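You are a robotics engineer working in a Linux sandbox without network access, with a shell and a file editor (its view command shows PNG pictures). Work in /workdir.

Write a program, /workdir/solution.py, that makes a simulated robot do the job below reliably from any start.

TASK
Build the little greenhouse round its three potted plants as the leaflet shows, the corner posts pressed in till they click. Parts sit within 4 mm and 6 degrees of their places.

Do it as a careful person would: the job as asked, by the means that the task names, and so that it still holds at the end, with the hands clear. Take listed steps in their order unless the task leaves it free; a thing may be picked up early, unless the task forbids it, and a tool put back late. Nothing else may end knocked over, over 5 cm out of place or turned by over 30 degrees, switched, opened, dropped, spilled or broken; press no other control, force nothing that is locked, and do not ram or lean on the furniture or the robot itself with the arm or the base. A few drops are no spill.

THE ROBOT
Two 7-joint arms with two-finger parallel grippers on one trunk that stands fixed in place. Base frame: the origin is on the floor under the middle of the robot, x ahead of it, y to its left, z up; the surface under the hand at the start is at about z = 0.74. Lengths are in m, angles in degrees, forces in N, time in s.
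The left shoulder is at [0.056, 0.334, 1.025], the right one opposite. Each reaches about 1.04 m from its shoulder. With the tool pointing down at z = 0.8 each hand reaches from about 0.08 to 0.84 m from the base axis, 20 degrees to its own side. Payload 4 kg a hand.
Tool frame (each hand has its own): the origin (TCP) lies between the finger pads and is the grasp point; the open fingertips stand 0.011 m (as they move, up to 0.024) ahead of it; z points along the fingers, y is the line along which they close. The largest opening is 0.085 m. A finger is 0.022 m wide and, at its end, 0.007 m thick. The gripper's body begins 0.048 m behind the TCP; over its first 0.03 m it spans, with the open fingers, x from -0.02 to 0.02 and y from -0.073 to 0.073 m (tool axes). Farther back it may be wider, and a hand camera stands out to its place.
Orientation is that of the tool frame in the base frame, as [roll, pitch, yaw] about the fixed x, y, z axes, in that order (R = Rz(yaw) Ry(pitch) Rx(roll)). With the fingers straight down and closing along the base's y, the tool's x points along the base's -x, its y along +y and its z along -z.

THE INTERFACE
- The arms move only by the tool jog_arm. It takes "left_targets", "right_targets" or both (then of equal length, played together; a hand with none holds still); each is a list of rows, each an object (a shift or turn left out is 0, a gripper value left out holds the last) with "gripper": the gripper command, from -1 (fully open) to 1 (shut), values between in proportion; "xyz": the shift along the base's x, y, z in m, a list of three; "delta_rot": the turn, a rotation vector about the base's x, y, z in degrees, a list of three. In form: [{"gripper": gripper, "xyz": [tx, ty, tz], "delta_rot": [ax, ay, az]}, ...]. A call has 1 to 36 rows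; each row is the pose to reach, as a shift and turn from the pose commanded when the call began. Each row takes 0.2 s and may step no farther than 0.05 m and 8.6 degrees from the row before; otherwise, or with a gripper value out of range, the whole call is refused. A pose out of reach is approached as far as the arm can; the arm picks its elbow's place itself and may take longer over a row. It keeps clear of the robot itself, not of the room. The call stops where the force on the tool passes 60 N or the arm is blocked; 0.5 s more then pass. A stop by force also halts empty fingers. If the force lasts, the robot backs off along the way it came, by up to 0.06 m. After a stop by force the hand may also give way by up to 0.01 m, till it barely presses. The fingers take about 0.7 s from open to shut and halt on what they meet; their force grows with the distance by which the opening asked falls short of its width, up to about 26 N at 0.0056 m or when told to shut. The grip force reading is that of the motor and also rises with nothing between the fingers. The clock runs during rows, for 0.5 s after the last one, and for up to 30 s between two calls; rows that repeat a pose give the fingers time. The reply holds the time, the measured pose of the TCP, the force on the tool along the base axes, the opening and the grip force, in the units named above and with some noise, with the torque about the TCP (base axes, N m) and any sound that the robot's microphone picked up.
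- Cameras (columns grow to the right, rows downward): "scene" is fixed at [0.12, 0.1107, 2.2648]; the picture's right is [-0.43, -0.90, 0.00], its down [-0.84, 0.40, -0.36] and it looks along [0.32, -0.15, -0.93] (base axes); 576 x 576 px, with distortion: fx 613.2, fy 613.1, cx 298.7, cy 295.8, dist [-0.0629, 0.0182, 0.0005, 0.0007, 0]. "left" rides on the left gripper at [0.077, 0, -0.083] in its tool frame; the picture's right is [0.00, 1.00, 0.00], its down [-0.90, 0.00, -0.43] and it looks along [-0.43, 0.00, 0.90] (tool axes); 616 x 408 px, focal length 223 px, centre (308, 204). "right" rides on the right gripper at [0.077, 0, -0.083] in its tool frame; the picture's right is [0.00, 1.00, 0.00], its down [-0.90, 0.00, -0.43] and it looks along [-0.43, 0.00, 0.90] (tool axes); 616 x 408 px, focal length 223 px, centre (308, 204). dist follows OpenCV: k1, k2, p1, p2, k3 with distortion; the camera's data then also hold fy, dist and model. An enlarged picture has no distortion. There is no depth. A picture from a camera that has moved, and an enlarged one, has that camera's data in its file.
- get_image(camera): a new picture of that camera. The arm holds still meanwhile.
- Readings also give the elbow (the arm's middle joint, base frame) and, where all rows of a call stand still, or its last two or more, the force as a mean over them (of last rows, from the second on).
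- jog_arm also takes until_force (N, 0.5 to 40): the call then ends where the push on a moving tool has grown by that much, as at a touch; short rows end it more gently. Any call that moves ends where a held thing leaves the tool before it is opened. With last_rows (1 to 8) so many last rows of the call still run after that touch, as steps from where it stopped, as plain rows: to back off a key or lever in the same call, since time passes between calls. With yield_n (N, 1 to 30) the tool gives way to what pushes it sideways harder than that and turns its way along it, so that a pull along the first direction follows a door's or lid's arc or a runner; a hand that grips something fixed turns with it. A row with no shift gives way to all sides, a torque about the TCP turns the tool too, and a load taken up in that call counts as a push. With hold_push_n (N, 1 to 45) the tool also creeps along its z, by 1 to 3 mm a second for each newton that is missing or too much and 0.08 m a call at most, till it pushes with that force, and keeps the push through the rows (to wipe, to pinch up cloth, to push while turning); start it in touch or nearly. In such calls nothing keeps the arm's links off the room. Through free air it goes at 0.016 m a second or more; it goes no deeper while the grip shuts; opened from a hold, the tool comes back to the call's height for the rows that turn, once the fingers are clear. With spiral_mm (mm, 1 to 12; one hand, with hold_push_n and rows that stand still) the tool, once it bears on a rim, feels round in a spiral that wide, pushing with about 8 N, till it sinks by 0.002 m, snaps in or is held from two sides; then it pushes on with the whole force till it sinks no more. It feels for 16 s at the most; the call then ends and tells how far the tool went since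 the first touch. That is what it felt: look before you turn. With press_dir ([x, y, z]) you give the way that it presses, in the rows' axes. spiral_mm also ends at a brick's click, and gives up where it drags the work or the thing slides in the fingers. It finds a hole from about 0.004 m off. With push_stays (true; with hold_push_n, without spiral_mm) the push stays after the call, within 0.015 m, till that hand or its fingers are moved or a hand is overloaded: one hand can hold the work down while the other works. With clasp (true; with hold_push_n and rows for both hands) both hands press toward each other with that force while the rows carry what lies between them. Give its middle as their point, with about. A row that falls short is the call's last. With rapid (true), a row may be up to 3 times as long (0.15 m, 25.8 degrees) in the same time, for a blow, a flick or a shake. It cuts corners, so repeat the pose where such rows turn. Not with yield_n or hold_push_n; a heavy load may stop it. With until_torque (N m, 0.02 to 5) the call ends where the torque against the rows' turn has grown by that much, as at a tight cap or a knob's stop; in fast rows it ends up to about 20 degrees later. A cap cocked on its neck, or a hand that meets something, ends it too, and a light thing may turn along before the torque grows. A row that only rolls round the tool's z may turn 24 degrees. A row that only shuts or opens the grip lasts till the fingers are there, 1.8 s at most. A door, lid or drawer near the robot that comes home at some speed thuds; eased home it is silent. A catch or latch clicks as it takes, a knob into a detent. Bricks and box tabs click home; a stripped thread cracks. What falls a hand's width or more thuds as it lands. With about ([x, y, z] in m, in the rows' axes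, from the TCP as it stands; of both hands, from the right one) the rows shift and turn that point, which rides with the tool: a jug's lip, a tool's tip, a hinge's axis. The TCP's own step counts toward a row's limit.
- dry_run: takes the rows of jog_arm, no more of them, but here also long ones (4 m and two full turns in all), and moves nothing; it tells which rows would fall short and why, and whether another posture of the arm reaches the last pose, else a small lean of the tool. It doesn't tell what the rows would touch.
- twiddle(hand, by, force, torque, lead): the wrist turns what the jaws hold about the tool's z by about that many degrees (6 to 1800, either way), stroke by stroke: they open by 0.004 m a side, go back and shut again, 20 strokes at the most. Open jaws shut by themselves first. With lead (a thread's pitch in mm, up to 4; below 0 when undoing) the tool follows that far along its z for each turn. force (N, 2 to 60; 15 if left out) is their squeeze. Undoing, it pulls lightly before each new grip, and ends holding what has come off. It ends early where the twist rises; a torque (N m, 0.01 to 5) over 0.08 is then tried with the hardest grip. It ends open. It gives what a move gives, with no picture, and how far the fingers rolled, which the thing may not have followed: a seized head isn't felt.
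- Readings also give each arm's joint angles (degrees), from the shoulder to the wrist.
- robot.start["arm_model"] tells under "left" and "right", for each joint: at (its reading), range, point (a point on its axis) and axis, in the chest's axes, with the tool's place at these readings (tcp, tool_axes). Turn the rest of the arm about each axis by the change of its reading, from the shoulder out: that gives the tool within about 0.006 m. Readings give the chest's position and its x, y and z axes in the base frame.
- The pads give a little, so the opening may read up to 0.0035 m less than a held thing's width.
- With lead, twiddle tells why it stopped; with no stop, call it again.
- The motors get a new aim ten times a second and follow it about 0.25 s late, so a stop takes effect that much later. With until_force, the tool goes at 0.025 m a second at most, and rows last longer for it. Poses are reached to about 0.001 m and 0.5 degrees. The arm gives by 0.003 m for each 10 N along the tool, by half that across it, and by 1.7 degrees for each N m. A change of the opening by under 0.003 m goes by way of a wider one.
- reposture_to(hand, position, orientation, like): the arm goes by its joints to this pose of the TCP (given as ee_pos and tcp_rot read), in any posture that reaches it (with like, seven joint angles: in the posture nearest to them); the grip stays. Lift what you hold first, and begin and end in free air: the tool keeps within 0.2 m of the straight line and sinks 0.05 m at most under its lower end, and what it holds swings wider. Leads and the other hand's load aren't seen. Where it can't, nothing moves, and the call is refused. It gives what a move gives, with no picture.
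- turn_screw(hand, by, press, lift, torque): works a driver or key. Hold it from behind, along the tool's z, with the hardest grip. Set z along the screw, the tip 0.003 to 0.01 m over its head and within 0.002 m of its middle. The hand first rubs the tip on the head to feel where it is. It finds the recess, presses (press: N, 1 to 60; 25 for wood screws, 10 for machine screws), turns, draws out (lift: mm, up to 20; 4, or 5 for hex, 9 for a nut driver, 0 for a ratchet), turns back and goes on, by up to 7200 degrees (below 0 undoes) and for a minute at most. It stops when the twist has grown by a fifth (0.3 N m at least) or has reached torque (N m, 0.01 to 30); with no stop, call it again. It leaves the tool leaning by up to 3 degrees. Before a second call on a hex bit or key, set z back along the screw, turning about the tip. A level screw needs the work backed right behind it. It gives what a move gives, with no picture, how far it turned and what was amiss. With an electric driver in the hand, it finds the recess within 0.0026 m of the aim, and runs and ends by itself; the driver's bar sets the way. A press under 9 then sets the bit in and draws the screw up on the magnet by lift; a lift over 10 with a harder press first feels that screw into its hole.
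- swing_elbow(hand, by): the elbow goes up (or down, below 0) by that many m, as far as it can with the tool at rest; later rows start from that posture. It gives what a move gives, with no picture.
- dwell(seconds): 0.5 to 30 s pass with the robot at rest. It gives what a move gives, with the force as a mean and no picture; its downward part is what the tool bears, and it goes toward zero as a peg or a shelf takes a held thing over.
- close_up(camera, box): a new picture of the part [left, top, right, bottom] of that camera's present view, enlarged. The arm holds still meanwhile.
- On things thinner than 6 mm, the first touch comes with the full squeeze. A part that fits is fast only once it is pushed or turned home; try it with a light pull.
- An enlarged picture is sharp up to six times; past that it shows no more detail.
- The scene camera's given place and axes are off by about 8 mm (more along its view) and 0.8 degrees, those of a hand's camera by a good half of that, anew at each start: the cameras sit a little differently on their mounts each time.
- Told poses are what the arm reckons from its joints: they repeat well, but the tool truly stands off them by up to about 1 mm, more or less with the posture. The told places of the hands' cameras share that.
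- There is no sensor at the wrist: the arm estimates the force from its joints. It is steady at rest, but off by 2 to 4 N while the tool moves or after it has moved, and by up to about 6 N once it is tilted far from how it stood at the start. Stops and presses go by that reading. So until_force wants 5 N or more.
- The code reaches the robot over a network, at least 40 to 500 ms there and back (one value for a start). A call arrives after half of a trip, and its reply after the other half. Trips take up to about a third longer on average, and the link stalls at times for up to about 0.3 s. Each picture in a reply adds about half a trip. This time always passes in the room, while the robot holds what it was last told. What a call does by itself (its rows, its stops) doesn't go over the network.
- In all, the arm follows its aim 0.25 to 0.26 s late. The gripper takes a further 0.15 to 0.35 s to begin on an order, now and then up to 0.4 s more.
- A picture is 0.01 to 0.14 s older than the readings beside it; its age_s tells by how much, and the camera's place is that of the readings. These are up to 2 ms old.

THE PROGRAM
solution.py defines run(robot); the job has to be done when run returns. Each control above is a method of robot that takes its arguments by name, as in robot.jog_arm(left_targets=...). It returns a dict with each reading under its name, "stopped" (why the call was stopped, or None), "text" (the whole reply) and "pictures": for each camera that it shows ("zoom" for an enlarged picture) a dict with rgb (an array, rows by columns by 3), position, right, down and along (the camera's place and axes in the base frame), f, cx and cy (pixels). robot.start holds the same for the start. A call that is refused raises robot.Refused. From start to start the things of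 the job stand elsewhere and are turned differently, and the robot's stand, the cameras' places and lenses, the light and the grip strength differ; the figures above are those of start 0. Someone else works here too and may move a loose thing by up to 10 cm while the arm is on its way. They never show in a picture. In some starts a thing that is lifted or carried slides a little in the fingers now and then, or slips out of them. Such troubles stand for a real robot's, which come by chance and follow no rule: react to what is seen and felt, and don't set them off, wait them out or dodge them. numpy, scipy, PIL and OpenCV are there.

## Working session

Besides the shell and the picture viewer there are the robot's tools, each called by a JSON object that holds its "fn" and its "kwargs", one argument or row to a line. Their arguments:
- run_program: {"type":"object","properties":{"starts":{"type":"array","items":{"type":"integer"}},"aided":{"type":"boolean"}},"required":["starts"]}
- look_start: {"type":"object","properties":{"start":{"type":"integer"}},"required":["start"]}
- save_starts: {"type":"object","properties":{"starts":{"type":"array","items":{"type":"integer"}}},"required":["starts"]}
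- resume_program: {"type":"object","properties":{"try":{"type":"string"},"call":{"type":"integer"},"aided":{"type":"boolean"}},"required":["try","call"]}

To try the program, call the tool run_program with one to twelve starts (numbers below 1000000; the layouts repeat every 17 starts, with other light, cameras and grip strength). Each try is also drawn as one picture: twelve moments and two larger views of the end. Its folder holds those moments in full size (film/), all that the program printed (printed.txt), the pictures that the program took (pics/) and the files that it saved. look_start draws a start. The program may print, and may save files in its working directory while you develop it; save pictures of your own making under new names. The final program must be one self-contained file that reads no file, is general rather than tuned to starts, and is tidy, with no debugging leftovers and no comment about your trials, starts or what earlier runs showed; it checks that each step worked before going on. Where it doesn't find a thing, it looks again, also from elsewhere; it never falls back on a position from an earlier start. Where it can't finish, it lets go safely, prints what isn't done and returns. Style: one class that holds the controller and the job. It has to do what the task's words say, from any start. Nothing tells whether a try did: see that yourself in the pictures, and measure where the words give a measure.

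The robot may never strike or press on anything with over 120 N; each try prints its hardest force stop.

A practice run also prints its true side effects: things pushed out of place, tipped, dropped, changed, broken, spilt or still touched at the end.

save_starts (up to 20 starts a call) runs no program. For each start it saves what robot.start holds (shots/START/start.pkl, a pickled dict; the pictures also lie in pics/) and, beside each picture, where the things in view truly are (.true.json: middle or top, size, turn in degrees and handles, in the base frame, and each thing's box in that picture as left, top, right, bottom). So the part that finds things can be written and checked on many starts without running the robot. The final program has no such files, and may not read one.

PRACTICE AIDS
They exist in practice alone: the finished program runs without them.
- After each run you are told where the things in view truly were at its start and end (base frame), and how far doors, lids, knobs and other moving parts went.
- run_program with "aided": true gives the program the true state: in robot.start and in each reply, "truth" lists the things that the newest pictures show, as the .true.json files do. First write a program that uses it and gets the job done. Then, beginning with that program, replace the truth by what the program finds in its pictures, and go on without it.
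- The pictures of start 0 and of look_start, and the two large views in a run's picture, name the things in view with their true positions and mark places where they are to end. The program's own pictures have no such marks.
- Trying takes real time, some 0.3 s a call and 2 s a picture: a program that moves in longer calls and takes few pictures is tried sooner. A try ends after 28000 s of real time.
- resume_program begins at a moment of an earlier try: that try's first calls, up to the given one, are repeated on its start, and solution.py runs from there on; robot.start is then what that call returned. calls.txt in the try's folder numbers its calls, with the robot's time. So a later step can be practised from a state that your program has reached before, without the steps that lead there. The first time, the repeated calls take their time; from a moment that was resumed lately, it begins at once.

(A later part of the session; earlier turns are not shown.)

```bash
cd /workdir && cat runs/014_start81/dev.txt | cut -c1-200 | head -120; cat runs/014_start81/printed.txt | head; cat droptail.py; cat devtail.py
```

```text
#4 t=9 survey wall -0.5749999999999998
  #47 t=86.8 reposture_to []
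  #62 t=126.1 reposture_to []
#65 t=130 survey frame[ 634 -257  748] post[685 420 766] post[685 360 766] post[684 240 768] post[684 300 765] pot[ 392 -375  748] pot[424 -68 739] pot[ 490 -410  741] roof pane[467 331 756] roof pane
#65 t=130 far right post: left cost 0.2 lean 12 yaw 0>-0 from [684.5 360.1 765.5] 
  take #68 n1 q 0.89 step [-0.5 -1.1  2.  -0.1 -0.1 -0.4] err [ 0.7 -1.4  2.7] yaw -0.3 tilt 0.6/0 track [0. 0. 0. 0. 0. 0.]
  take #72 n1 q 0.70 step [-0.  -0.5 -0.8  0.   0.1  0.2] err [ 0.8 -1.8  1.9] yaw -0.1 tilt 0.6/0 track [0. 0. 0. 0. 0. 0.]
  take #72 n2 q 0.67 step [ 0.1  0.   1.1 -0.1 -0.1 -0.2] err [ 0.8 -1.8  3. ] yaw -0.3 tilt 0.6/0 track [0. 0. 0. 0. 0. 0.]
    site q 0.99 [ 0.3  0.3  0.7 -0.   0.1  0. ]
  aim #78 n1 q 0.91 step [-1.  -0.5 -5.7  0.4 -0.2 -0. ] err [-0.9 -1.9 -0.4] yaw -0.3 tilt 0.3/1 track [0. 0. 0. 0. 0. 0.] qs [19, 23, 18, 14, 13, 12, 13]
    site q 0.99 [ 0.3  0.1  0.3  0.   0.1 -0. ]
  aim #81 n1 q 0.91 step [-0.  -0.1 -0.1  0.1 -0.1 -0. ] err [-0.8 -2.3  0.3] yaw -0.2 tilt 0.2/1 track [0. 0. 0. 0. 0. 0.] qs [26, 25, 17, 13, 12, 13, 22]
  #83 t=178.3 jog_arm ['heard: snap', "stopped in row 12 (left hand): the force on the tool changed by as much as was asked; the commanded pose now lies on the row's line, as far along as the tool got
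    rest [-0.7 -0.8 -0.5] F [-1.8, 0.3, 0.4] heard: snap 
#85 t=182 far left post: left cost 0.2 lean 12 yaw -0>-0 from [683.7 239.9 768. ] 
  take #88 n1 q 0.89 step [ 0.3 -0.9 -0.5 -0.  -0.1 -0.2] err [ 0.7 -1.4  2.6] yaw -0.4 tilt 0.6/0 track [0. 0. 0. 0. 0. 0.]
  take #92 n1 q 0.61 step [-0.3 -0.7 -0.4 -0.   0.1  0.1] err [ 0.5 -2.   2.2] yaw -0.3 tilt 0.5/0 track [0. 0. 0. 0. 0. 0.]
  take #92 n2 q 0.75 step [ 0.2  0.1  0.5 -0.  -0.1 -0.1] err [ 0.6 -1.9  2.7] yaw -0.4 tilt 0.5/0 track [0. 0. 0. 0. 0. 0.]
    site q 0.99 [ 0.4 -0.1 -0.7  0.   0.   0. ]
  aim #98 n1 q 0.78 step [ 0.5 -0.5  1.1  0.2 -0.9 -0. ] err [-0.3 -2.   3.6] yaw -0.5 tilt 1.0/0 track [0. 0. 0. 0. 0. 0.] qs [19, 22, 16, 13, 14, 12, 15]
    site q 0.97 [ 0.4 -0.1 -0.7 -0.   0.1  0.1]
  aim #101 n1 q 0.92 step [ 0.3  0.   1.   0.2 -0.4  0. ] err [-0.2 -2.   4.7] yaw 0.0 tilt 0.8/1 track [0. 0. 0. 0. 0. 0.] qs [24, 28, 26, 17, 14, 14, 23]
  #103 t=213.4 jog_arm ['heard: snap', "stopped in row 10 (left hand): the force on the tool changed by as much as was asked; the commanded pose now lies on the row's line, as far along as the tool go
    rest [-0.3 -0.8  5.5] F [0.1, -1.7, 0.8] heard: snap 
#105 t=217 near right post: left cost 0.2 lean 12 yaw -0>-0 from [684.9 420.3 766.2] 
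  take #108 n1 q 0.88 step [-0.7 -1.1  1.  -0.2 -0.1 -0.2] err [ 0.9 -1.2  2.4] yaw -0.3 tilt 0.6/0 track [0. 0. 0. 0. 0. 0.]
  take #112 n1 q 0.75 step [-0.5 -0.4 -1.1  0.1  0.1 -0.1] err [ 0.5 -1.6  1.2] yaw -0.4 tilt 0.6/0 track [0. 0. 0. 0. 0. 0.]
  take #112 n2 q 0.72 step [ 0.3  0.   1.1 -0.1 -0.1  0.1] err [ 0.8 -1.5  2.3] yaw -0.3 tilt 0.5/0 track [0. 0. 0. 0. 0. 0.]
  #116 t=239.5 jog_arm ['heard: thud', 'stopped in row 19 (left hand): the held thing left the tool; the commanded pose is now the measured one']
#116 t=240 SETBACK it slipped out of the fingers
PANES [('l', [0.579, 0.33, 0.795], -90.0, 1), ('l', [0.629, 0.33, 0.795], -90.0, 1), ('s', [0.529, 0.4, 0.795], -90.0, 1), ('s', [0.529, 0.26, 0.795], -90.0, 1)]
#148 t=285 near left post: left cost 0.2 lean 12 yaw -0>-0 from [684.5 299.8 765.1] 
  take #151 n1 q 0.89 step [-0.8 -1.3  1.9 -0.1  0.  -0.3] err [ 0.5 -1.8  2.1] yaw -0.3 tilt 0.5/0 track [0. 0. 0. 0. 0. 0.]
  take #155 n1 q 0.61 step [-0.5 -0.3 -0.5  0.1  0.1 -0.1] err [ 0.1 -2.1  1.6] yaw -0.4 tilt 0.5/0 track [0. 0. 0. 0. 0. 0.]
  take #155 n2 q 0.71 step [ 0.2 -0.   0.6 -0.1 -0.1  0.1] err [ 0.3 -2.   2.3] yaw -0.3 tilt 0.4/0 track [0. 0. 0. 0. 0. 0.]
    site q 0.95 [ 0.9 -0.1 -0.1  0.   0.   0.1]
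  aim #161 n1 q 0.81 step [ 0.3 -0.6 -2.8  0.2 -0.3 -0.1] err [ 0.4 -1.8  0.7] yaw -0.4 tilt 0.3/0 track [0. 0. 0. 0. 0. 0.] qs [22, 21, 23, 16, 13, 11, 18]
    site q 0.95 [ 1.1 -0.5 -0.1  0.  -0.  -0. ]
  aim #164 n1 q 0.91 step [-0.2  0.1 -0.5  0.3  0.   0. ] err [-0.4 -2.6  0.9] yaw 0.1 tilt 0.1/1 track [0. 0. 0. 0. 0. 0.] qs [26, 27, 18, 14, 14, 16, 22]
  #166 t=316.8 jog_arm ['heard: snap', "stopped in row 11 (left hand): the force on the tool changed by as much as was asked; the commanded pose now lies on the row's line, as far along as the tool go
    rest [-0.  -0.6  0.4] F [1.5, 0.8, -0.5] heard: snap 
#168 t=321 right wall pane: left cost 0.5 lean 12 yaw -90>-0 from [531.9 400.7 748.8] 
  take #171 n1 q 1.00 step [ 0.8  0.1 -0.4  0.1 -0.2 -0.1] err [ 1.5 -0.2 -0.2] yaw -0.2 tilt 1.9/1 track [0. 0. 0. 0. 0. 0.]
  take #175 n1 q 0.95 step [-0.4 -0.4 -0.2  0.4 -0.3 -0.2] err [ 0.7  0.4 -0.4] yaw -0.4 tilt 2.3/1 track [0. 0. 0. 0. 0. 0.]
  take #175 n2 q 0.82 step [0.6 0.4 1.3 0.1 0.1 0. ] err [ 1.  -0.2  0.9] yaw -0.4 tilt 2.4/1 track [0. 0. 0. 0. 0. 0.]
DROP at row 6
  #180 t=346.8 jog_arm ['heard: thud']
#181 t=349 SETBACK it slipped out of the fingers
PANES [('l', [0.581, 0.33, 0.795], -90.0, 2), ('l', [0.629, 0.33, 0.795], -90.0, 1), ('s', [0.518, 0.333, 0.796], 1.0, 33), ('s', [0.53, 0.258, 0.795], -89.0, 0)]
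#213 t=392 left wall pane: left cost 0.5 lean 12 yaw 90>-0 from [531.4 260.1 749.6] 
  take #216 n1 q 0.59 step [ 3.7 -1.6 -0.2  0.5  0.6  0.4] err [1.9 6.2 0.9] yaw -0.9 tilt 1.4/0 track [0. 0. 0. 0. 0. 0.]
  take #220 n1 q 0.79 step [-0.5 -0.6 -0.1  0.4 -0.3  0.3] err [2.8 5.5 0.8] yaw -0.6 tilt 0.9/0 track [0. 0. 0. 0. 0. 0.]
  take #220 n2 q 0.50 step [ 0.   0.3  0.8  0.  -0.  -0.4] err [2.5 5.5 1.6] yaw -1.0 tilt 0.9/0 track [0. 0. 0. 0. 0. 0.]
DROP at row 3
  #224 t=414.5 jog_arm ['heard: thud']
#225 t=416 SETBACK it slipped out of the fingers
PANES [('l', [0.579, 0.332, 0.795], -90.0, 3), ('l', [0.632, 0.33, 0.795], -90.0, 2), ('s', [0.517, 0.314, 0.773], 0.0, 73), ('s', [0.59, 0.2, 0.774], -80.0, 90)]
#257 t=464 far wall pane: left cost 0.9 lean 12 yaw -91>-90 from [631.7 330.2 748.4] 
  take #260 n1 q 0.88 step [ 1.   2.6  0.4 -1.6 -0.8  0. ] err [ 2.1 -0.6  0.3] yaw -0.3 tilt 0.4/2 track [0. 0. 0. 0. 0. 0.]
  take #264 n1 q 0.95 step [-0.4 -0.5 -0.3  0.3 -0.2  0.1] err [ 1.4 -0.1  0. ] yaw -0.2 tilt 0.7/2 track [0. 0. 0. 0. 0. 0.]
  take #264 n2 q 0.88 step [ 0.6 -0.1  1.5 -0.3 -0.5 -0.2] err [ 1.5 -0.3  1.5] yaw -0.4 tilt 1.0/2 track [0. 0. 0. 0. 0. 0.]
DROP at row 2
  #268 t=487.1 jog_arm ['heard: thud']
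#269 t=490 SETBACK it slipped out of the fingers
PANES [('l', [0.579, 0.332, 0.795], -90.0, 3), ('l', [0.692, 0.338, 0.766], -92.0, 90), ('s', [0.517, 0.314, 0.773], 0.0, 73), ('s', [0.589, 0.2, 0.774], -79.0, 90)]
#301 t=534 near wall pane: left cost 0.9 lean 12 yaw 90>90 from [581.  330.1 749.7] 
  take #304 n1 q 0.95 step [ 0.4  0.4 -0.1 -0.5 -0.2 -0. ] err [ 0.1 -1.7  1.1] yaw -0.3 tilt 1.8/3 track [0. 0. 0. 0. 0. 0.]
  take #308 n1 q 0.95 step [-0.4 -0.5 -0.3 -0.  -0.1  0.1] err [ 0.6 -2.2  0.9] yaw -0.2 tilt 1.9/3 track [0. 0. 0. 0. 0. 0.]
  take #308 n2 q 0.94 step [ 0.   0.2  0.1 -0.1 -0.1 -0.2] err [ 0.4 -2.3  1. ] yaw -0.3 tilt 2.0/3 track [0. 0. 0. 0. 0. 0.]
DROP at row 13
  REFUSED reposture_to it found no way there; nothing moved
  #314 t=559.4 jog_arm ['left hand out of reach, approached as far as the arm can: row 3 (row 3: joint 1 at its end (1 is at the shoulder); short by 0.013 m and 1.0 degrees)']
#314 t=559 SETBACK the left arm was stopped on its way
  REFUSED reposture_to it found no way there; nothing moved
  #320 t=574.5 jog_arm ["stopped in row 3 (left hand): the force on the tool changed by as much as was asked; the commanded pose now lies on the row's line, as far along as the tool got"]
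  #325 t=592.2 reposture_to []
PANES [('l', [0.579, 0.342, 0.795], -90.0, 3), ('l', [0.691, 0.338, 0.766], -92.0, 90), ('s', [0.517, 0.314, 0.773], 0.0, 73), ('s', [0.597, 0.201, 0.76], -90.0, 90)]
real time 902


# ---- dev
import pickle,time,builtins
_out=open('dev.txt','w')
def dprint(*a): builtins.print(*a,file=_out,flush=True)
class Rec:
    def __init__(s,robot): s._r=robot; s.start=robot.start; s.Refused=robot.Refused; s.log=[]; s.t0=time.time()
    def __getattr__(s,name):
        def call(**kw):
            try: r=getattr(s._r,name)(**kw)
            except s.Refused as e: s.log.append((name,kw,str(e))); dprint('  REFUSED',name,e); raise
            s.log.append((name,kw,{**r,'pictures':{k:{a:b for a,b in p.items() if a!='rgb'} for k,p in r['pictures'].items()}}))
            x=[l for l in r['text'].split('\n') if not l.startswith(('left_','right_','chest','time_s')) and 'joints allow' not in l] if name!='close_up' else []
            if x or name not in('jog_arm','close_up'): dprint(f'  #{len(s.log)} t={r.get("time_s")}',name,x)
            return r
        return call
    def save(s): pickle.dump((s.start,s.log),open('log.pkl','wb')); dprint('real time',round(time.time()-s.t0))
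_K={'potted ruby houseleek':'pot','potted white ghost plant':'pot','potted golden sedum':'pot','long wall pane':'long pane','short wall pane':'short pane','roof frame':'frame','roof pane':'roof pane','ridge cap':'cap','corner post':'post','slate base':'base'}
np.set_printoptions(precision=1,suppress=True,linewidth=200)
_S=np.array([1000]*3+[57.3]*3)
_fit_pose=fit_pose
_fits=[]
def fit_pose(shape,guess,views,sigma,blockers=()):
    f=_fit_pose(shape,guess,views,sigma,blockers); f.guess=guess; _fits.append(f); del _fits[:-12]; return f
class Dev(Greenhouse):
    def tag(s): return f'#{len(s.robot.log)} t={s.reading["time_s"]:.0f}'
    def find_wall(s): super().find_wall(); dprint(s.tag(),'survey wall',s.wall)
    def examine(s,part):
        try: super().examine(part)
        finally: dprint(s.tag(),'survey examine',[(round(tilt(f.pose)),round(f.quality*100),round(f.agreement*100)) for f in _fits[-4:]],(part.pose[:3]*1000).round().tolist())
    def look(s,hand,points,margin=.015,lenience=.45):
        v=super().look(hand,points,margin,lenience); v.call=len(s.robot.log); v.truth=s.robot.log[-1][2].get('truth'); v.track=offset(s.hands[hand].goal,v.tool)*_S; return v
    def err(s,part,view):
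        T=view.truth or []
        if isinstance(T,dict): T=[t for x in T.values() for t in x]
        c=s.shapes[part.kind].corners; m=carry(part.pose,(c.min(0)+c.max(0))/2)
        t=min([t for t in T if _K.get(t['name'])==part.kind],key=lambda t:np.linalg.norm(m-t['centre']),default=None)
        if not t: return ''
        per=360/KINDS[part.kind].turns
        return f"err {(m-t['centre'])*1000} yaw {(heading(part.pose)-t['yaw']+per/2)%per-per/2 if part.kind!='pot' else 0:.1f} tilt {tilt(part.pose):.1f}/{t['tilt']}"
    def measure(s,part,views,sigma,yaws=(0,)):
        before=part.pose; who=sys._getframe(1).f_code.co_name
        s.robot.cases.append(dict(who=who,kind=part.kind,guess=before,sigma=sigma,yaws=yaws,calls=[v.call for v in views],others=[(p.kind,p.pose,p.placed) for p in s.parts if p is not part],mounts={h:(x.mount,x.gain) for h,x in s.hands.items()}))
        try: super().measure(part,views,sigma,yaws)
        finally: dprint(f'  {who} #{views[-1].call} n{len(views)} q {max(f.quality for f in _fits[-len(yaws):]):.2f} step {offset(before,part.pose)*_S} {s.err(part,views[-1])} track {views[-1].track}')
    def measure_hold(s,views):
        view=views[0]; st=s.hands[view.hand]; part=st.load; before=part.pose
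        for f in _fits[-len(views):]: dprint(f'    site q {f.quality:.2f} {offset(f.guess,f.pose)*_S}')
        s.robot.cases.append(dict(who='aim',kind=part.kind,guess=before,sigma=None,yaws=None,calls=[v.call for v in views],cameras=[v.camera for v in views],others=[(p.kind,p.pose,p.placed) for p in s.parts if p is not part],mounts={h:(x.mount,x.gain) for h,x in s.hands.items()}))
        try: super().measure_hold(views)
        finally: dprint(f'  aim #{view.call} n{len(views)} q {max(f.quality for f in _fits[-7:]):.2f} step {offset(before,part.pose)*_S} {s.err(part,view)} track {view.track} qs',[round(f.agreement*100) for f in _fits[-7:]])
    def plan(s,seat):
        p=super().plan(seat); dprint(f'{s.tag()} {seat.name}: {p.hand} cost {p.cost:.1f} lean {tilt(p.grasp@DOWN):.0f} yaw {swing_and_yaw(p.start@p.grasp)[1]:.0f}>{swing_and_yaw(p.end@p.grasp)[1]:.0f} from {p.start[:3,3]*1000} {"" if p.final else "STAGE"}'); return p
    def press(s,hand,home,kind):
        r=super().press(hand,home,kind); dprint(f'    rest {(s.tool(hand)-home)[:3,3]*1000} F {s.reading[hand+"_wrist_force"]} {s.sounds} {"" if r else "FAILED"}'); return r
    def survey(s):
        super().survey(); dprint(s.tag(),'survey',' '.join(f'{p.kind}{(p.pose[:3,3]*1000).round().astype(int)}' for p in s.parts if not p.placed))
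    def recover(s): dprint(s.tag(),'SETBACK',sys.exc_info()[1]); super().recover()

class Dropper(Dev):
    """drops every wall pane on its way, and takes the overview pictures"""
    def jog(s,hand,rows,gap=None,**o):
        k=getattr(s,'drop',None)
        if k is None or not s.hands[hand].load or len(rows)<=k: return super().jog(hand,rows,gap,**o)
        s.drop=None; st=s.hands[hand]; rows=rows[:k+4]
        T=[{"xyz":(r-st.goal)[:3,3].tolist(),"gripper":1.0 if i<k else 0.8,"delta_rot":(rotvec(r[:3,:3]@st.goal[:3,:3].T)/DEG).tolist()} for i,r in enumerate(rows)]
        s.reading=s.robot.jog_arm(**{hand+'_targets':T}); st.goal=rows[-1]; st.gap=0
        s.reading=s.robot.jog_arm(**{hand+'_targets':[{"gripper":1.0}]*3}); st.goal=s.tool(hand)
        return True

    def put(s,hand,seat,place):
        if seat.kind in WALL_PANES: s.drop=int(s.rng.choice([2,3,4,5,6,8,10,13])); dprint('DROP at row',s.drop)
        super().put(hand,seat,place)
    def build(s):
        s.rng=np.random.default_rng(int(s.robot.start['pictures']['scene']['rgb'].sum())); s.survey()
        for seat in s.seats[3:11]:
            try: s.advance(seat)
            except Setback:
                part=s.attempts[-1].part; s.attempts=[]; s.recover(); s.parts=[p for p in s.parts if p is not part]
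                V=s.overviews(); s.robot.cases.append(dict(who='drop',kind=part.kind,guess=part.pose,calls=[v.call for v in V],others=[(p.kind,p.pose,p.placed) for p in s.parts],mounts={h:(x.mount,x.gain) for h,x in s.hands.items()}))
                T={tuple(t['centre']):t for v in V for t in v.truth if 'wall pane' in t['name']}
                dprint('PANES',[(t['name'][0],t['centre'],t['yaw'],t['tilt']) for t in T.values()])
import sys
def run(robot):
    robot=Rec(robot); robot.cases=[]
    try: Dropper(robot).build()
    finally: robot.save(); pickle.dump(robot.cases,open('cases.pkl','wb'))


# ---- dev
import pickle,time,builtins
_out=open('dev.txt','w')
def dprint(*a): builtins.print(*a,file=_out,flush=True)
class Rec:
    def __init__(s,robot): s._r=robot; s.start=robot.start; s.Refused=robot.Refused; s.log=[]; s.t0=time.time()
    def __getattr__(s,name):
        def call(**kw):
            try: r=getattr(s._r,name)(**kw)
            except s.Refused as e: s.log.append((name,kw,str(e))); dprint('  REFUSED',name,e); raise
            s.log.append((name,kw,{**r,'pictures':{k:{a:b for a,b in p.items() if a!='rgb'} for k,p in r['pictures'].items()}}))
            x=[l for l in r['text'].split('\n') if not l.startswith(('left_','right_','chest','time_s')) and 'joints allow' not in l] if name!='close_up' else []
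            if x or name not in('jog_arm','close_up'): dprint(f'  #{len(s.log)} t={r.get("time_s")}',name,x)
            return r
        return call
    def save(s): pickle.dump((s.start,s.log),open('log.pkl','wb')); dprint('real time',round(time.time()-s.t0))
_K={'potted ruby houseleek':'pot','potted white ghost plant':'pot','potted golden sedum':'pot','long wall pane':'long pane','short wall pane':'short pane','roof frame':'frame','roof pane':'roof pane','ridge cap':'cap','corner post':'post','slate base':'base'}
np.set_printoptions(precision=1,suppress=True,linewidth=200)
_S=np.array([1000]*3+[57.3]*3)
_fit_pose=fit_pose
_fits=[]
def fit_pose(shape,guess,views,sigma,blockers=()):
    f=_fit_pose(shape,guess,views,sigma,blockers); f.guess=guess; _fits.append(f); del _fits[:-12]; return f
class Dev(Greenhouse):
    def tag(s): return f'#{len(s.robot.log)} t={s.reading["time_s"]:.0f}'
    def find_wall(s): super().find_wall(); dprint(s.tag(),'survey wall',s.wall)
    def examine(s,part):
        try: super().examine(part)
        finally: dprint(s.tag(),'survey examine',[(round(tilt(f.pose)),round(f.quality*100),round(f.agreement*100)) for f in _fits[-4:]],(part.pose[:3]*1000).round().tolist())
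    def look(s,hand,points,margin=.015,lenience=.45):
        v=super().look(hand,points,margin,lenience); v.call=len(s.robot.log); v.truth=s.robot.log[-1][2].get('truth'); v.track=offset(s.hands[hand].goal,v.tool)*_S; return v
    def err(s,part,view):
        T=view.truth or []
        if isinstance(T,dict): T=[t for x in T.values() for t in x]
        c=s.shapes[part.kind].corners; m=carry(part.pose,(c.min(0)+c.max(0))/2)
        t=min([t for t in T if _K.get(t['name'])==part.kind],key=lambda t:np.linalg.norm(m-t['centre']),default=None)
        if not t: return ''
        per=360/KINDS[part.kind].turns
        return f"err {(m-t['centre'])*1000} yaw {(heading(part.pose)-t['yaw']+per/2)%per-per/2 if part.kind!='pot' else 0:.1f} tilt {tilt(part.pose):.1f}/{t['tilt']}"
    def measure(s,part,views,sigma,yaws=(0,)):
        before=part.pose; who=sys._getframe(1).f_code.co_name
        s.robot.cases.append(dict(who=who,kind=part.kind,guess=before,sigma=sigma,yaws=yaws,calls=[v.call for v in views],others=[(p.kind,p.pose,p.placed) for p in s.parts if p is not part],mounts={h:(x.mount,x.gain) for h,x in s.hands.items()}))
        try: super().measure(part,views,sigma,yaws)
        finally: dprint(f'  {who} #{views[-1].call} n{len(views)} q {max(f.quality for f in _fits[-len(yaws):]):.2f} step {offset(before,part.pose)*_S} {s.err(part,views[-1])} track {views[-1].track}')
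    def measure_hold(s,views):
        view=views[0]; st=s.hands[view.hand]; part=st.load; before=part.pose
        for f in _fits[-len(views):]: dprint(f'    site q {f.quality:.2f} {offset(f.guess,f.pose)*_S}')
        s.robot.cases.append(dict(who='aim',kind=part.kind,guess=before,sigma=None,yaws=None,calls=[v.call for v in views],cameras=[v.camera for v in views],others=[(p.kind,p.pose,p.placed) for p in s.parts if p is not part],mounts={h:(x.mount,x.gain) for h,x in s.hands.items()}))
        try: super().measure_hold(views)
        finally: dprint(f'  aim #{view.call} n{len(views)} q {max(f.quality for f in _fits[-7:]):.2f} step {offset(before,part.pose)*_S} {s.err(part,view)} track {view.track} qs',[round(f.agreement*100) for f in _fits[-7:]])
    def plan(s,seat):
        p=super().plan(seat); dprint(f'{s.tag()} {seat.name}: {p.hand} cost {p.cost:.1f} lean {tilt(p.grasp@DOWN):.0f} yaw {swing_and_yaw(p.start@p.grasp)[1]:.0f}>{swing_and_yaw(p.end@p.grasp)[1]:.0f} from {p.start[:3,3]*1000} {"" if p.final else "STAGE"}'); return p
    def press(s,hand,home,kind):
        r=super().press(hand,home,kind); dprint(f'    rest {(s.tool(hand)-home)[:3,3]*1000} F {s.reading[hand+"_wrist_force"]} {s.sounds} {"" if r else "FAILED"}'); return r
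    def survey(s):
        super().survey(); dprint(s.tag(),'survey',' '.join(f'{p.kind}{(p.pose[:3,3]*1000).round().astype(int)}' for p in s.parts if not p.placed))
    def recover(s): dprint(s.tag(),'SETBACK',sys.exc_info()[1]); super().recover()
import sys
def run(robot):
    robot=Rec(robot); robot.cases=[]
    try: Dev(robot).build()
    finally: robot.save(); pickle.dump(robot.cases,open('cases.pkl','wb'))
```

```bash
cd /workdir && cat src/a_geometry.py src/b_shapes.py
```

```text
"""Builds the little greenhouse: pots, posts, wall panes, roof frame, roof panes, ridge cap.

Every part has a small 3-D model. The hand cameras are calibrated on the slate base; parts are
found by colour and then measured by fitting the model's edges to enlarged pictures.
"""
from contextlib import suppress
from functools import lru_cache
from itertools import permutations, product
from types import SimpleNamespace as Record

import cv2
import numpy as np
from scipy.linalg import block_diag
from scipy.ndimage import maximum_filter1d
from scipy.optimize import least_squares
from scipy.spatial import ConvexHull
from scipy.spatial.transform import Rotation

MM = 0.001
DEG = np.pi / 180
UP = np.array([0.0, 0.0, 1.0])


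# ---------------------------------------------------------------- rigid poses (4 x 4)

def pose(position=(0, 0, 0), rotation=None):
    matrix = np.eye(4)
    matrix[:3, 3] = position
    if rotation is not None:
        matrix[:3, :3] = rotation
    return matrix


def shift(x=0.0, y=0.0, z=0.0):
    return pose((x, y, z))


def spin(vector):
    """Rotation matrix of a rotation vector in radians."""
    return cv2.Rodrigues(np.array(vector, float))[0]


def rotvec(rotation):
    return Rotation.from_matrix(rotation).as_rotvec()


def turn(axis, degrees):
    return pose(rotation=spin(np.eye(3)["xyz".index(axis)] * degrees * DEG))


def inverse(matrix):
    return pose(-matrix[:3, :3].T @ matrix[:3, 3], matrix[:3, :3].T)


def carry(matrix, points):
    return np.asarray(points) @ matrix[:3, :3].T + matrix[:3, 3]


def nudge(matrix, step):
    """The pose after a small shift and turn along its own axes."""
    return matrix @ pose(step[:3], spin(step[3:]))


def offset(first, second):
    """The step with which nudge leads from the first pose to the second."""
    between = inverse(first) @ second
    return np.r_[between[:3, 3], rotvec(between[:3, :3])]


def unit(vectors):
    return vectors / np.maximum(np.linalg.norm(vectors, axis=-1, keepdims=True), 1e-12)


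def heading(matrix):
    return np.degrees(np.arctan2(matrix[1, 0], matrix[0, 0]))


def tilt(matrix):
    return np.degrees(np.arccos(np.clip(matrix[2, 2], -1, 1)))


def spread(along, across, height, roll, pitch, yaw):
    """Standard deviations of a pose along its own axes, given in mm and degrees."""
    return np.r_[np.array([along, across, height]) * MM, np.array([roll, pitch, yaw]) * DEG]


def own_axes(matrix, sigma):
    """Standard deviations along the outer axes, as those along the pose's own axes."""
    return np.sqrt(sigma.reshape(2, 3) ** 2 @ matrix[:3, :3] ** 2).ravel()


def close(first, second, metres, degrees):
    step = offset(first, second)
    return np.linalg.norm(step[:3]) < metres and np.linalg.norm(step[3:]) < degrees * DEG


# ---------------------------------------------------------------- shapes made of convex solids (mm)

def block(xs, ys, zs):
    return list(product(xs, ys, zs))


def circle(radius, z, x=0.0, y=0.0, count=24):
    angles = np.arange(count) * 2 * np.pi / count
    return [(x + radius * np.cos(a), y + radius * np.sin(a), z) for a in angles]


def lathe(profile, x=0.0, y=0.0, count=24):
    return [point for radius, z in profile for point in circle(radius, z, x, y, count)]


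def square(half, z, x=0.0, y=0.0):
    return [(x + half * i, y + half * j, z) for i, j in ((-1, -1), (1, -1), (1, 1), (-1, 1))]


def mirrored(points, flips=((1, 1), (-1, 1), (1, -1), (-1, -1))):
    return [np.array(points, float) * (i, j, 1) for i, j in flips]


def bulk(solids):
    """The bounding planes of convex solids, stacked, with the index of each solid's first."""
    planes = [np.unique(ConvexHull(np.array(s) * MM).equations.round(7), axis=0) for s in solids]
    return Record(planes=np.vstack(planes), first=np.cumsum([0] + [len(p) for p in planes[:-1]]))


def distance(body, points):
    """How far points lie outside the solids (below 0: inside)."""
    heights = points @ body.planes[:, :3].T + body.planes[:, 3]
    return np.maximum.reduceat(heights, body.first, axis=1).min(axis=1)


def clearance(body, extent, points):
    """The least distance of points from the solids, which span the points extent; 0.01 m at the most."""
    near = ((points > extent.min(axis=0) - 0.01) & (points < extent.max(axis=0) + 0.01)).all(axis=1)
    return distance(body, points[near]).min() if near.any() else 0.01


def hides(body, points, eye):
    """Which points the solids hide from the eye."""
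    start = points @ body.planes[:, :3].T + body.planes[:, 3]
    rate = (eye - points) @ body.planes[:, :3].T
    rate[np.abs(rate) < 1e-12] = 1e-12
    crossing = -start / rate
    enter = np.maximum.reduceat(np.where(rate < 0, crossing, 0), body.first, axis=1)
    leave = np.minimum.reduceat(np.where(rate > 0, crossing, 1), body.first, axis=1)
    return (np.maximum(enter, 0) < np.minimum(leave, 1)).any(axis=1)


def make_shape(colour, solids, holes=(), cover=(), lowest=-np.inf):
    """A part's model: its solids, and points along their edges with the two faces that meet there.

    holes are outlines (anticlockwise, facing up); cover is solids that only hide things; edges
    under the height lowest are left out.
    """
    edges = []
    for corners in solids:
        hull = ConvexHull(np.array(corners) * MM)
        for i, neighbours in enumerate(hull.neighbors):
            for j in neighbours[neighbours > i]:
                normals = hull.equations[[i, j], :3]
                if normals[0] @ normals[1] < 0.9999:
                    ends = hull.points[np.intersect1d(hull.simplices[i], hull.simplices[j])]
                    edges.append((*ends, *normals, False))
    for outline in holes:
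        outline = np.array(outline) * MM
        for a, b in zip(outline, np.roll(outline, -1, axis=0)):
            edges.append((a, b, UP, unit(np.cross(UP, b - a)), True))
    rows = []
    for a, b, one, other, is_hole in edges:
        count = max(1, int(1.2 * np.sqrt(np.linalg.norm(b - a) / MM)))
        rows += [np.r_[a + (b - a) * (k + 0.5) / count, unit(b - a), one, other, is_hole] for k in range(count)]
    rows = np.array([row for row in rows if row[2] > lowest * MM])
    body = bulk(solids)
    # Where solids join flush, or one lies inside another, there is no edge to see.
    side = np.cross(rows[:, 3:6], rows[:, 6:9])
    angles = (np.arange(24) + 0.37) * np.pi / 12
    filled = sum(distance(body, rows[:, :3] + 0.2 * MM * (np.cos(a) * rows[:, 6:9] + np.sin(a) * side)) < 0
                 for a in angles)
    rounded = np.sum(rows[:, 6:9] * rows[:, 9:12], axis=1) > 0.85
    keep = (rows[:, 12] > 0) | np.where(rounded, filled <= 12, (filled != 12) & (filled < 22))
    rows, rounded = rows[keep], rounded[keep]
    return Record(points=rows[:, :3], tangents=rows[:, 3:6], one=rows[:, 6:9], other=rows[:, 9:12],
                  hole=rows[:, 12] > 0, rounded=rounded, colour=np.full(len(rows), colour), solid=body,
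                  solids=[np.array(corners) * MM for corners in solids],
                  body=bulk([*solids, *cover]), corners=np.vstack([*solids, *cover]) * MM)


def merge(members):
    """One rigid model from (shape, pose) pairs."""
    def gather(key, move=lambda place, values: values):
        return np.concatenate([move(place, getattr(shape, key)) for shape, place in members])

    def rotate(place, vectors):
        return vectors @ place[:3, :3].T

    counts = np.cumsum([0] + [len(shape.body.planes) for shape, _ in members])
    body = Record(planes=np.vstack([shape.body.planes @ inverse(place) for shape, place in members]),
                  first=np.concatenate([shape.body.first + n for (shape, _), n in zip(members, counts)]))
    return Record(points=gather("points", carry), tangents=gather("tangents", rotate), one=gather("one", rotate),
                  other=gather("other", rotate), hole=gather("hole"), rounded=gather("rounded"),
                  colour=gather("colour"), solid=members[0][0].solid, solids=members[0][0].solids, body=body,
                  corners=gather("corners", carry))


def pane_border(half_length, low, high, faces, border=6.7):
    """The four bars of a pane, as (x, across the pane, through it) triples."""
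    inner = half_length - border
    return [block((-half_length, -inner), (low, high), faces), block((inner, half_length), (low, high), faces),
            block((-inner, inner), (low, low + border), faces), block((-inner, inner), (high - border, high), faces)]


def make_shapes():
    """The models. x runs along a part and z up; the origin is in the middle of the face that it sits on."""
    here, ends, sides = pose(), ((1, 1), (-1, 1)), ((1, 1), (1, -1))
    slab = [block((-120, 120), (-75, 75), (-22, 0))]
    sockets = [square(6.3, 0, x, y) for x in (-100, 100) for y in (-55, 55)]
    rings = [circle(radius, 10, x)[::way] for x in (-60, 0, 60) for radius, way in ((20.1, 1), (23.9, -1))]
    rib = block((2.1, 9), (2.1, 9), (0, 85)) + block((3.4, 8), (3.4, 8), (95,))
    gable = [(x, y, z) for x in (103, 109) for y, z in ((-60, 0), (60, 0), (-60, 15.5), (60, 15.5), (0, 43))]
    ledge = [(x, y, z) for x in (91, 103) for y, z in ((-60, 0), (60, 0), (-60, 10.2), (60, 10.2), (0, 37))]
    shapes = {
        "base": merge([(make_shape("slate", slab, sockets), here),
                       (make_shape("any", [block((-1, 1), (-1, 1), (-9, -8))], rings,
                                   [lathe([(20, 0), (20, 3)], x, count=8) for x in (-60, 0, 60)]), here)]),
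        "pot": make_shape("clay", [lathe([(17.5, 0.4), (21.3, 32.7)], count=36), lathe([(23, 32.7), (23, 42.5)], count=36)],
                          [circle(20.3, 42.5, count=36)], [lathe([(17, 46), (19, 54), (8, 67)], count=12)]),
        "post": make_shape("white", mirrored(rib) + [block((-4, 4), (-4, 4), (0, 95)),
                                                     square(6, 0) + square(6, -11.5) + square(4, -14),
                                                     lathe([(3.1, 95), (3.1, 98), (1.5, 102.3)], count=12)]),
        "frame": make_shape("white", mirrored(gable, ends) + mirrored(ledge, ends)
                            + mirrored(block((-109, 109), (46, 64), (0, 8)), sides)
                            + mirrored(block((-109, 109), (60, 64), (8, 18)), sides)
                            + [block((-103, 103), (-7, 7), (27.5, 44))],
                            [circle(3.5, 44, x, count=12) for x in (-60, 60)]),
        "roof pane": merge([(make_shape("green", pane_border(101.5, -27, 27, (0, 3))), here),
                            (make_shape("any", [lathe([(7, 3), (7, 16.7), (5.8, 17.9)], count=16)]), here)]),
        "cap": make_shape("green", [block((-100, 100), (-11.9, 11.9), (0, 2.8)), block((-84.5, 84.5), (-4, 4), (2.8, 16.6))]
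                          + [lathe([(3, 0), (3, -8.5), (1.3, -12)], x, count=12) for x in (-60, 60)])}
    for kind, half in (("long pane", 94.5), ("short pane", 49.5)):
        bars = [np.array(bar)[:, [0, 2, 1]] for bar in pane_border(half, 0, 93, (-1.5, 1.5))]
        shapes[kind] = make_shape("green", bars, lowest=25)
    return shapes


# How each kind is found and handled (mm and degrees). In the order in which they are sought.
#   rests: how it may lie: its turn, the height of what it lies on, and the yaws to try
#   turns: how many turns about its z leave it the same
#   grip:  the height at which it is gripped, its width there, the opening to take it and to leave it
#   tips:  how low the fingertips may go on it, the best first
#   yaws:  where the hand's camera may stand, seen from its x
#   play:  by how much it may have shifted and swung between the fingers, apart from sliding down
#   entry: the height over its seat from which it may touch
LEVEL = pose()
KINDS = {
    "base": Record(rests=[(LEVEL, 0, range(-180, 0, 5))], turns=2),
    "frame": Record(rests=[(LEVEL, 7, range(0, 180, 4))],
                    turns=2, grip=(36, 14, 34, 30), tips=(14, 26), yaws=(0,), play=(1.5, 2), entry=8),
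    "post": Record(rests=[*((LEVEL, 11, [yaw]) for yaw in (0, 30, 60)), (turn("y", 90), 4, range(0, 360, 10))],
                   turns=4, grip=(72, 18, 36, 32), tips=(56, 65), yaws=(0,), play=(1.5, 2), entry=14),
    "pot": Record(rests=[(LEVEL, 4, [0]), (turn("y", 80.3), 4, range(0, 360, 20))],
                  turns=12, grip=(37.7, 46, 66, 60), tips=(14, 24), yaws=(0,), play=(1.5, 2), entry=10),
    "roof pane": Record(rests=[(LEVEL, 4, range(0, 180, 3)), (LEVEL, 14, range(0, 180, 3))],
                        turns=2, grip=(14, 14, 32, 28), tips=(5,), yaws=(90, 60, 120), play=(1.5, 2), entry=10),
    "cap": Record(rests=[(LEVEL, 5, range(0, 180, 3)), (turn("x", 49), 4, range(0, 360, 3))],
                  turns=2, grip=(13, 8, 17, 17), tips=(5, 8), yaws=(0,), play=(3, 3.5), entry=12),
    "long pane": Record(rests=[(LEVEL, 9, range(0, 180, 3))],
                        turns=2, grip=(83, 3, 20, 13), tips=(52, 60, 68), yaws=(0,), play=(0.7, 3.5), entry=103),
    "short pane": Record(rests=[(LEVEL, 9, range(0, 180, 5))],
                         turns=2, grip=(83, 3, 20, 13), tips=(52, 60, 68), yaws=(0,), play=(0.7, 3.5), entry=103)}
WALL_PANES = ("long pane", "short pane")
EDGE_ON = (*WALL_PANES, "cap")    # the hand that holds these sees too little of them
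LEANS = (-80, -45, -30, -15, 0, 12, 22, 30, 37, 45, 55, 70, 90)
PLANTS = {"ruby houseleek": (0.51, 0.305, 0.185), "white ghost plant": (0.335, 0.34, 0.325),
          "golden sedum": (0.475, 0.41, 0.115)}    # their shares of red, green and blue; from left to right


def leaflet():
    """The seats in the order of the leaflet: what goes there, on which part, and where on it."""
    def seat(name, kind, on, x=0, y=0, z=0, turned=LEVEL, plant=None):
        return Record(name=name, kind=kind, on=on, place=shift(x * MM, y * MM, z * MM) @ turned, plant=plant, part=None)

    rows, ends = (("far", 1), ("near", -1)), (("right", 1), ("left", -1))
    return ([seat(f"potted {plant}", "pot", "base", x, plant=plant) for plant, x in zip(PLANTS, (-60, 0, 60))]
            + [seat(f"{row} {end} post", "post", "base", 100 * i, 55 * j) for row, j in rows for end, i in ends]
            + [seat(f"{end} wall pane", "short pane", "base", x=100 * i, turned=turn("z", 90)) for end, i in ends]
            + [seat(f"{row} wall pane", "long pane", "base", y=55 * j) for row, j in rows]
            + [seat("roof frame", "frame", "base", z=95)]
            + [seat(f"{row} roof pane", "roof pane", "frame", 0, 32.9 * j, 22.3, turn("x", -24 * j)) for row, j in rows]
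            + [seat("ridge cap", "cap", "frame", z=44)])


def grasps(kind):
    """The ways to grip a kind: a cost, and the tool's pose in the part's frame."""
    spec = KINDS[kind]
    height, width = spec.grip[:2]
    for (rank, tips), yaw, lean in product(enumerate(spec.tips), spec.yaws, LEANS):
        slant = min(abs(lean), 55) * DEG
        beyond = (height - tips - 8 * np.sin(slant)) / np.cos(slant)
        yield (2 * rank + (yaw != spec.yaws[0]) + min(((lean - 15) / 20) ** 2, 5),
               upright_tool((0, 0, height * MM), yaw, lean) @ shift(z=beyond * MM - finger_reach(width * MM)))


def centred(hold, kind):
    """A part's pose in the tool frame once the fingers have drawn it to their middle."""
    return shift(y=-carry(hold, (0, 0, KINDS[kind].grip[0] * MM))[1]) @ hold


def finger_reach(gap):
    """How far the fingertips stand ahead of the TCP at this opening."""
    return 0.0238 - 0.0128 * (max(gap - 0.01, 0) / 0.075) ** 2.2


def gripper_solids(gap):
    """Fingers, links, palm, wrist and camera in the tool frame (mm)."""
    half, tip = gap / 2 / MM, finger_reach(gap) / MM
    pad = block((-11.2, 11.2), (half, half + 7.5), (tip - 38, tip - 3)) + block((-8, 8), (half, half + 7.5), (tip,))
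    back = block((-9, 9), (half + 7, half + 14), (tip - 48, tip - 8))
    link = block((-14, 14), (half + 5, half + 22), (tip - 42,)) + block((-19, 19), (5, 58 + half * 0.35), (-64, -80))
    sides = ((1, 1), (1, -1))
    return mirrored(pad, sides) + mirrored(back, sides) + mirrored(link, sides) + [
        block((-21, 21), (-40, 40), (-80, -50)), lathe([(40, -84), (46, -150), (46, -260)], count=8),
        block((52, 104), (-24, 24), (-125, -72))]


@lru_cache(maxsize=None)
def gripper_model(gap):
    """The gripper's solids, and points all over them."""
    solids, points = gripper_solids(gap), []
    for corners in solids:
        corners = np.array(corners) * MM
        pairs = ConvexHull(corners).simplices[:, [[0, 1], [1, 2], [0, 2]]].reshape(-1, 2)
        for a, b in corners[np.unique(np.sort(pairs, axis=1), axis=0)]:
            points.append(np.linspace(a, b, 2 + int(np.linalg.norm(b - a) / 0.016)))
    return Record(body=bulk(solids), skin=np.unique(np.vstack(points).round(4), axis=0))
```

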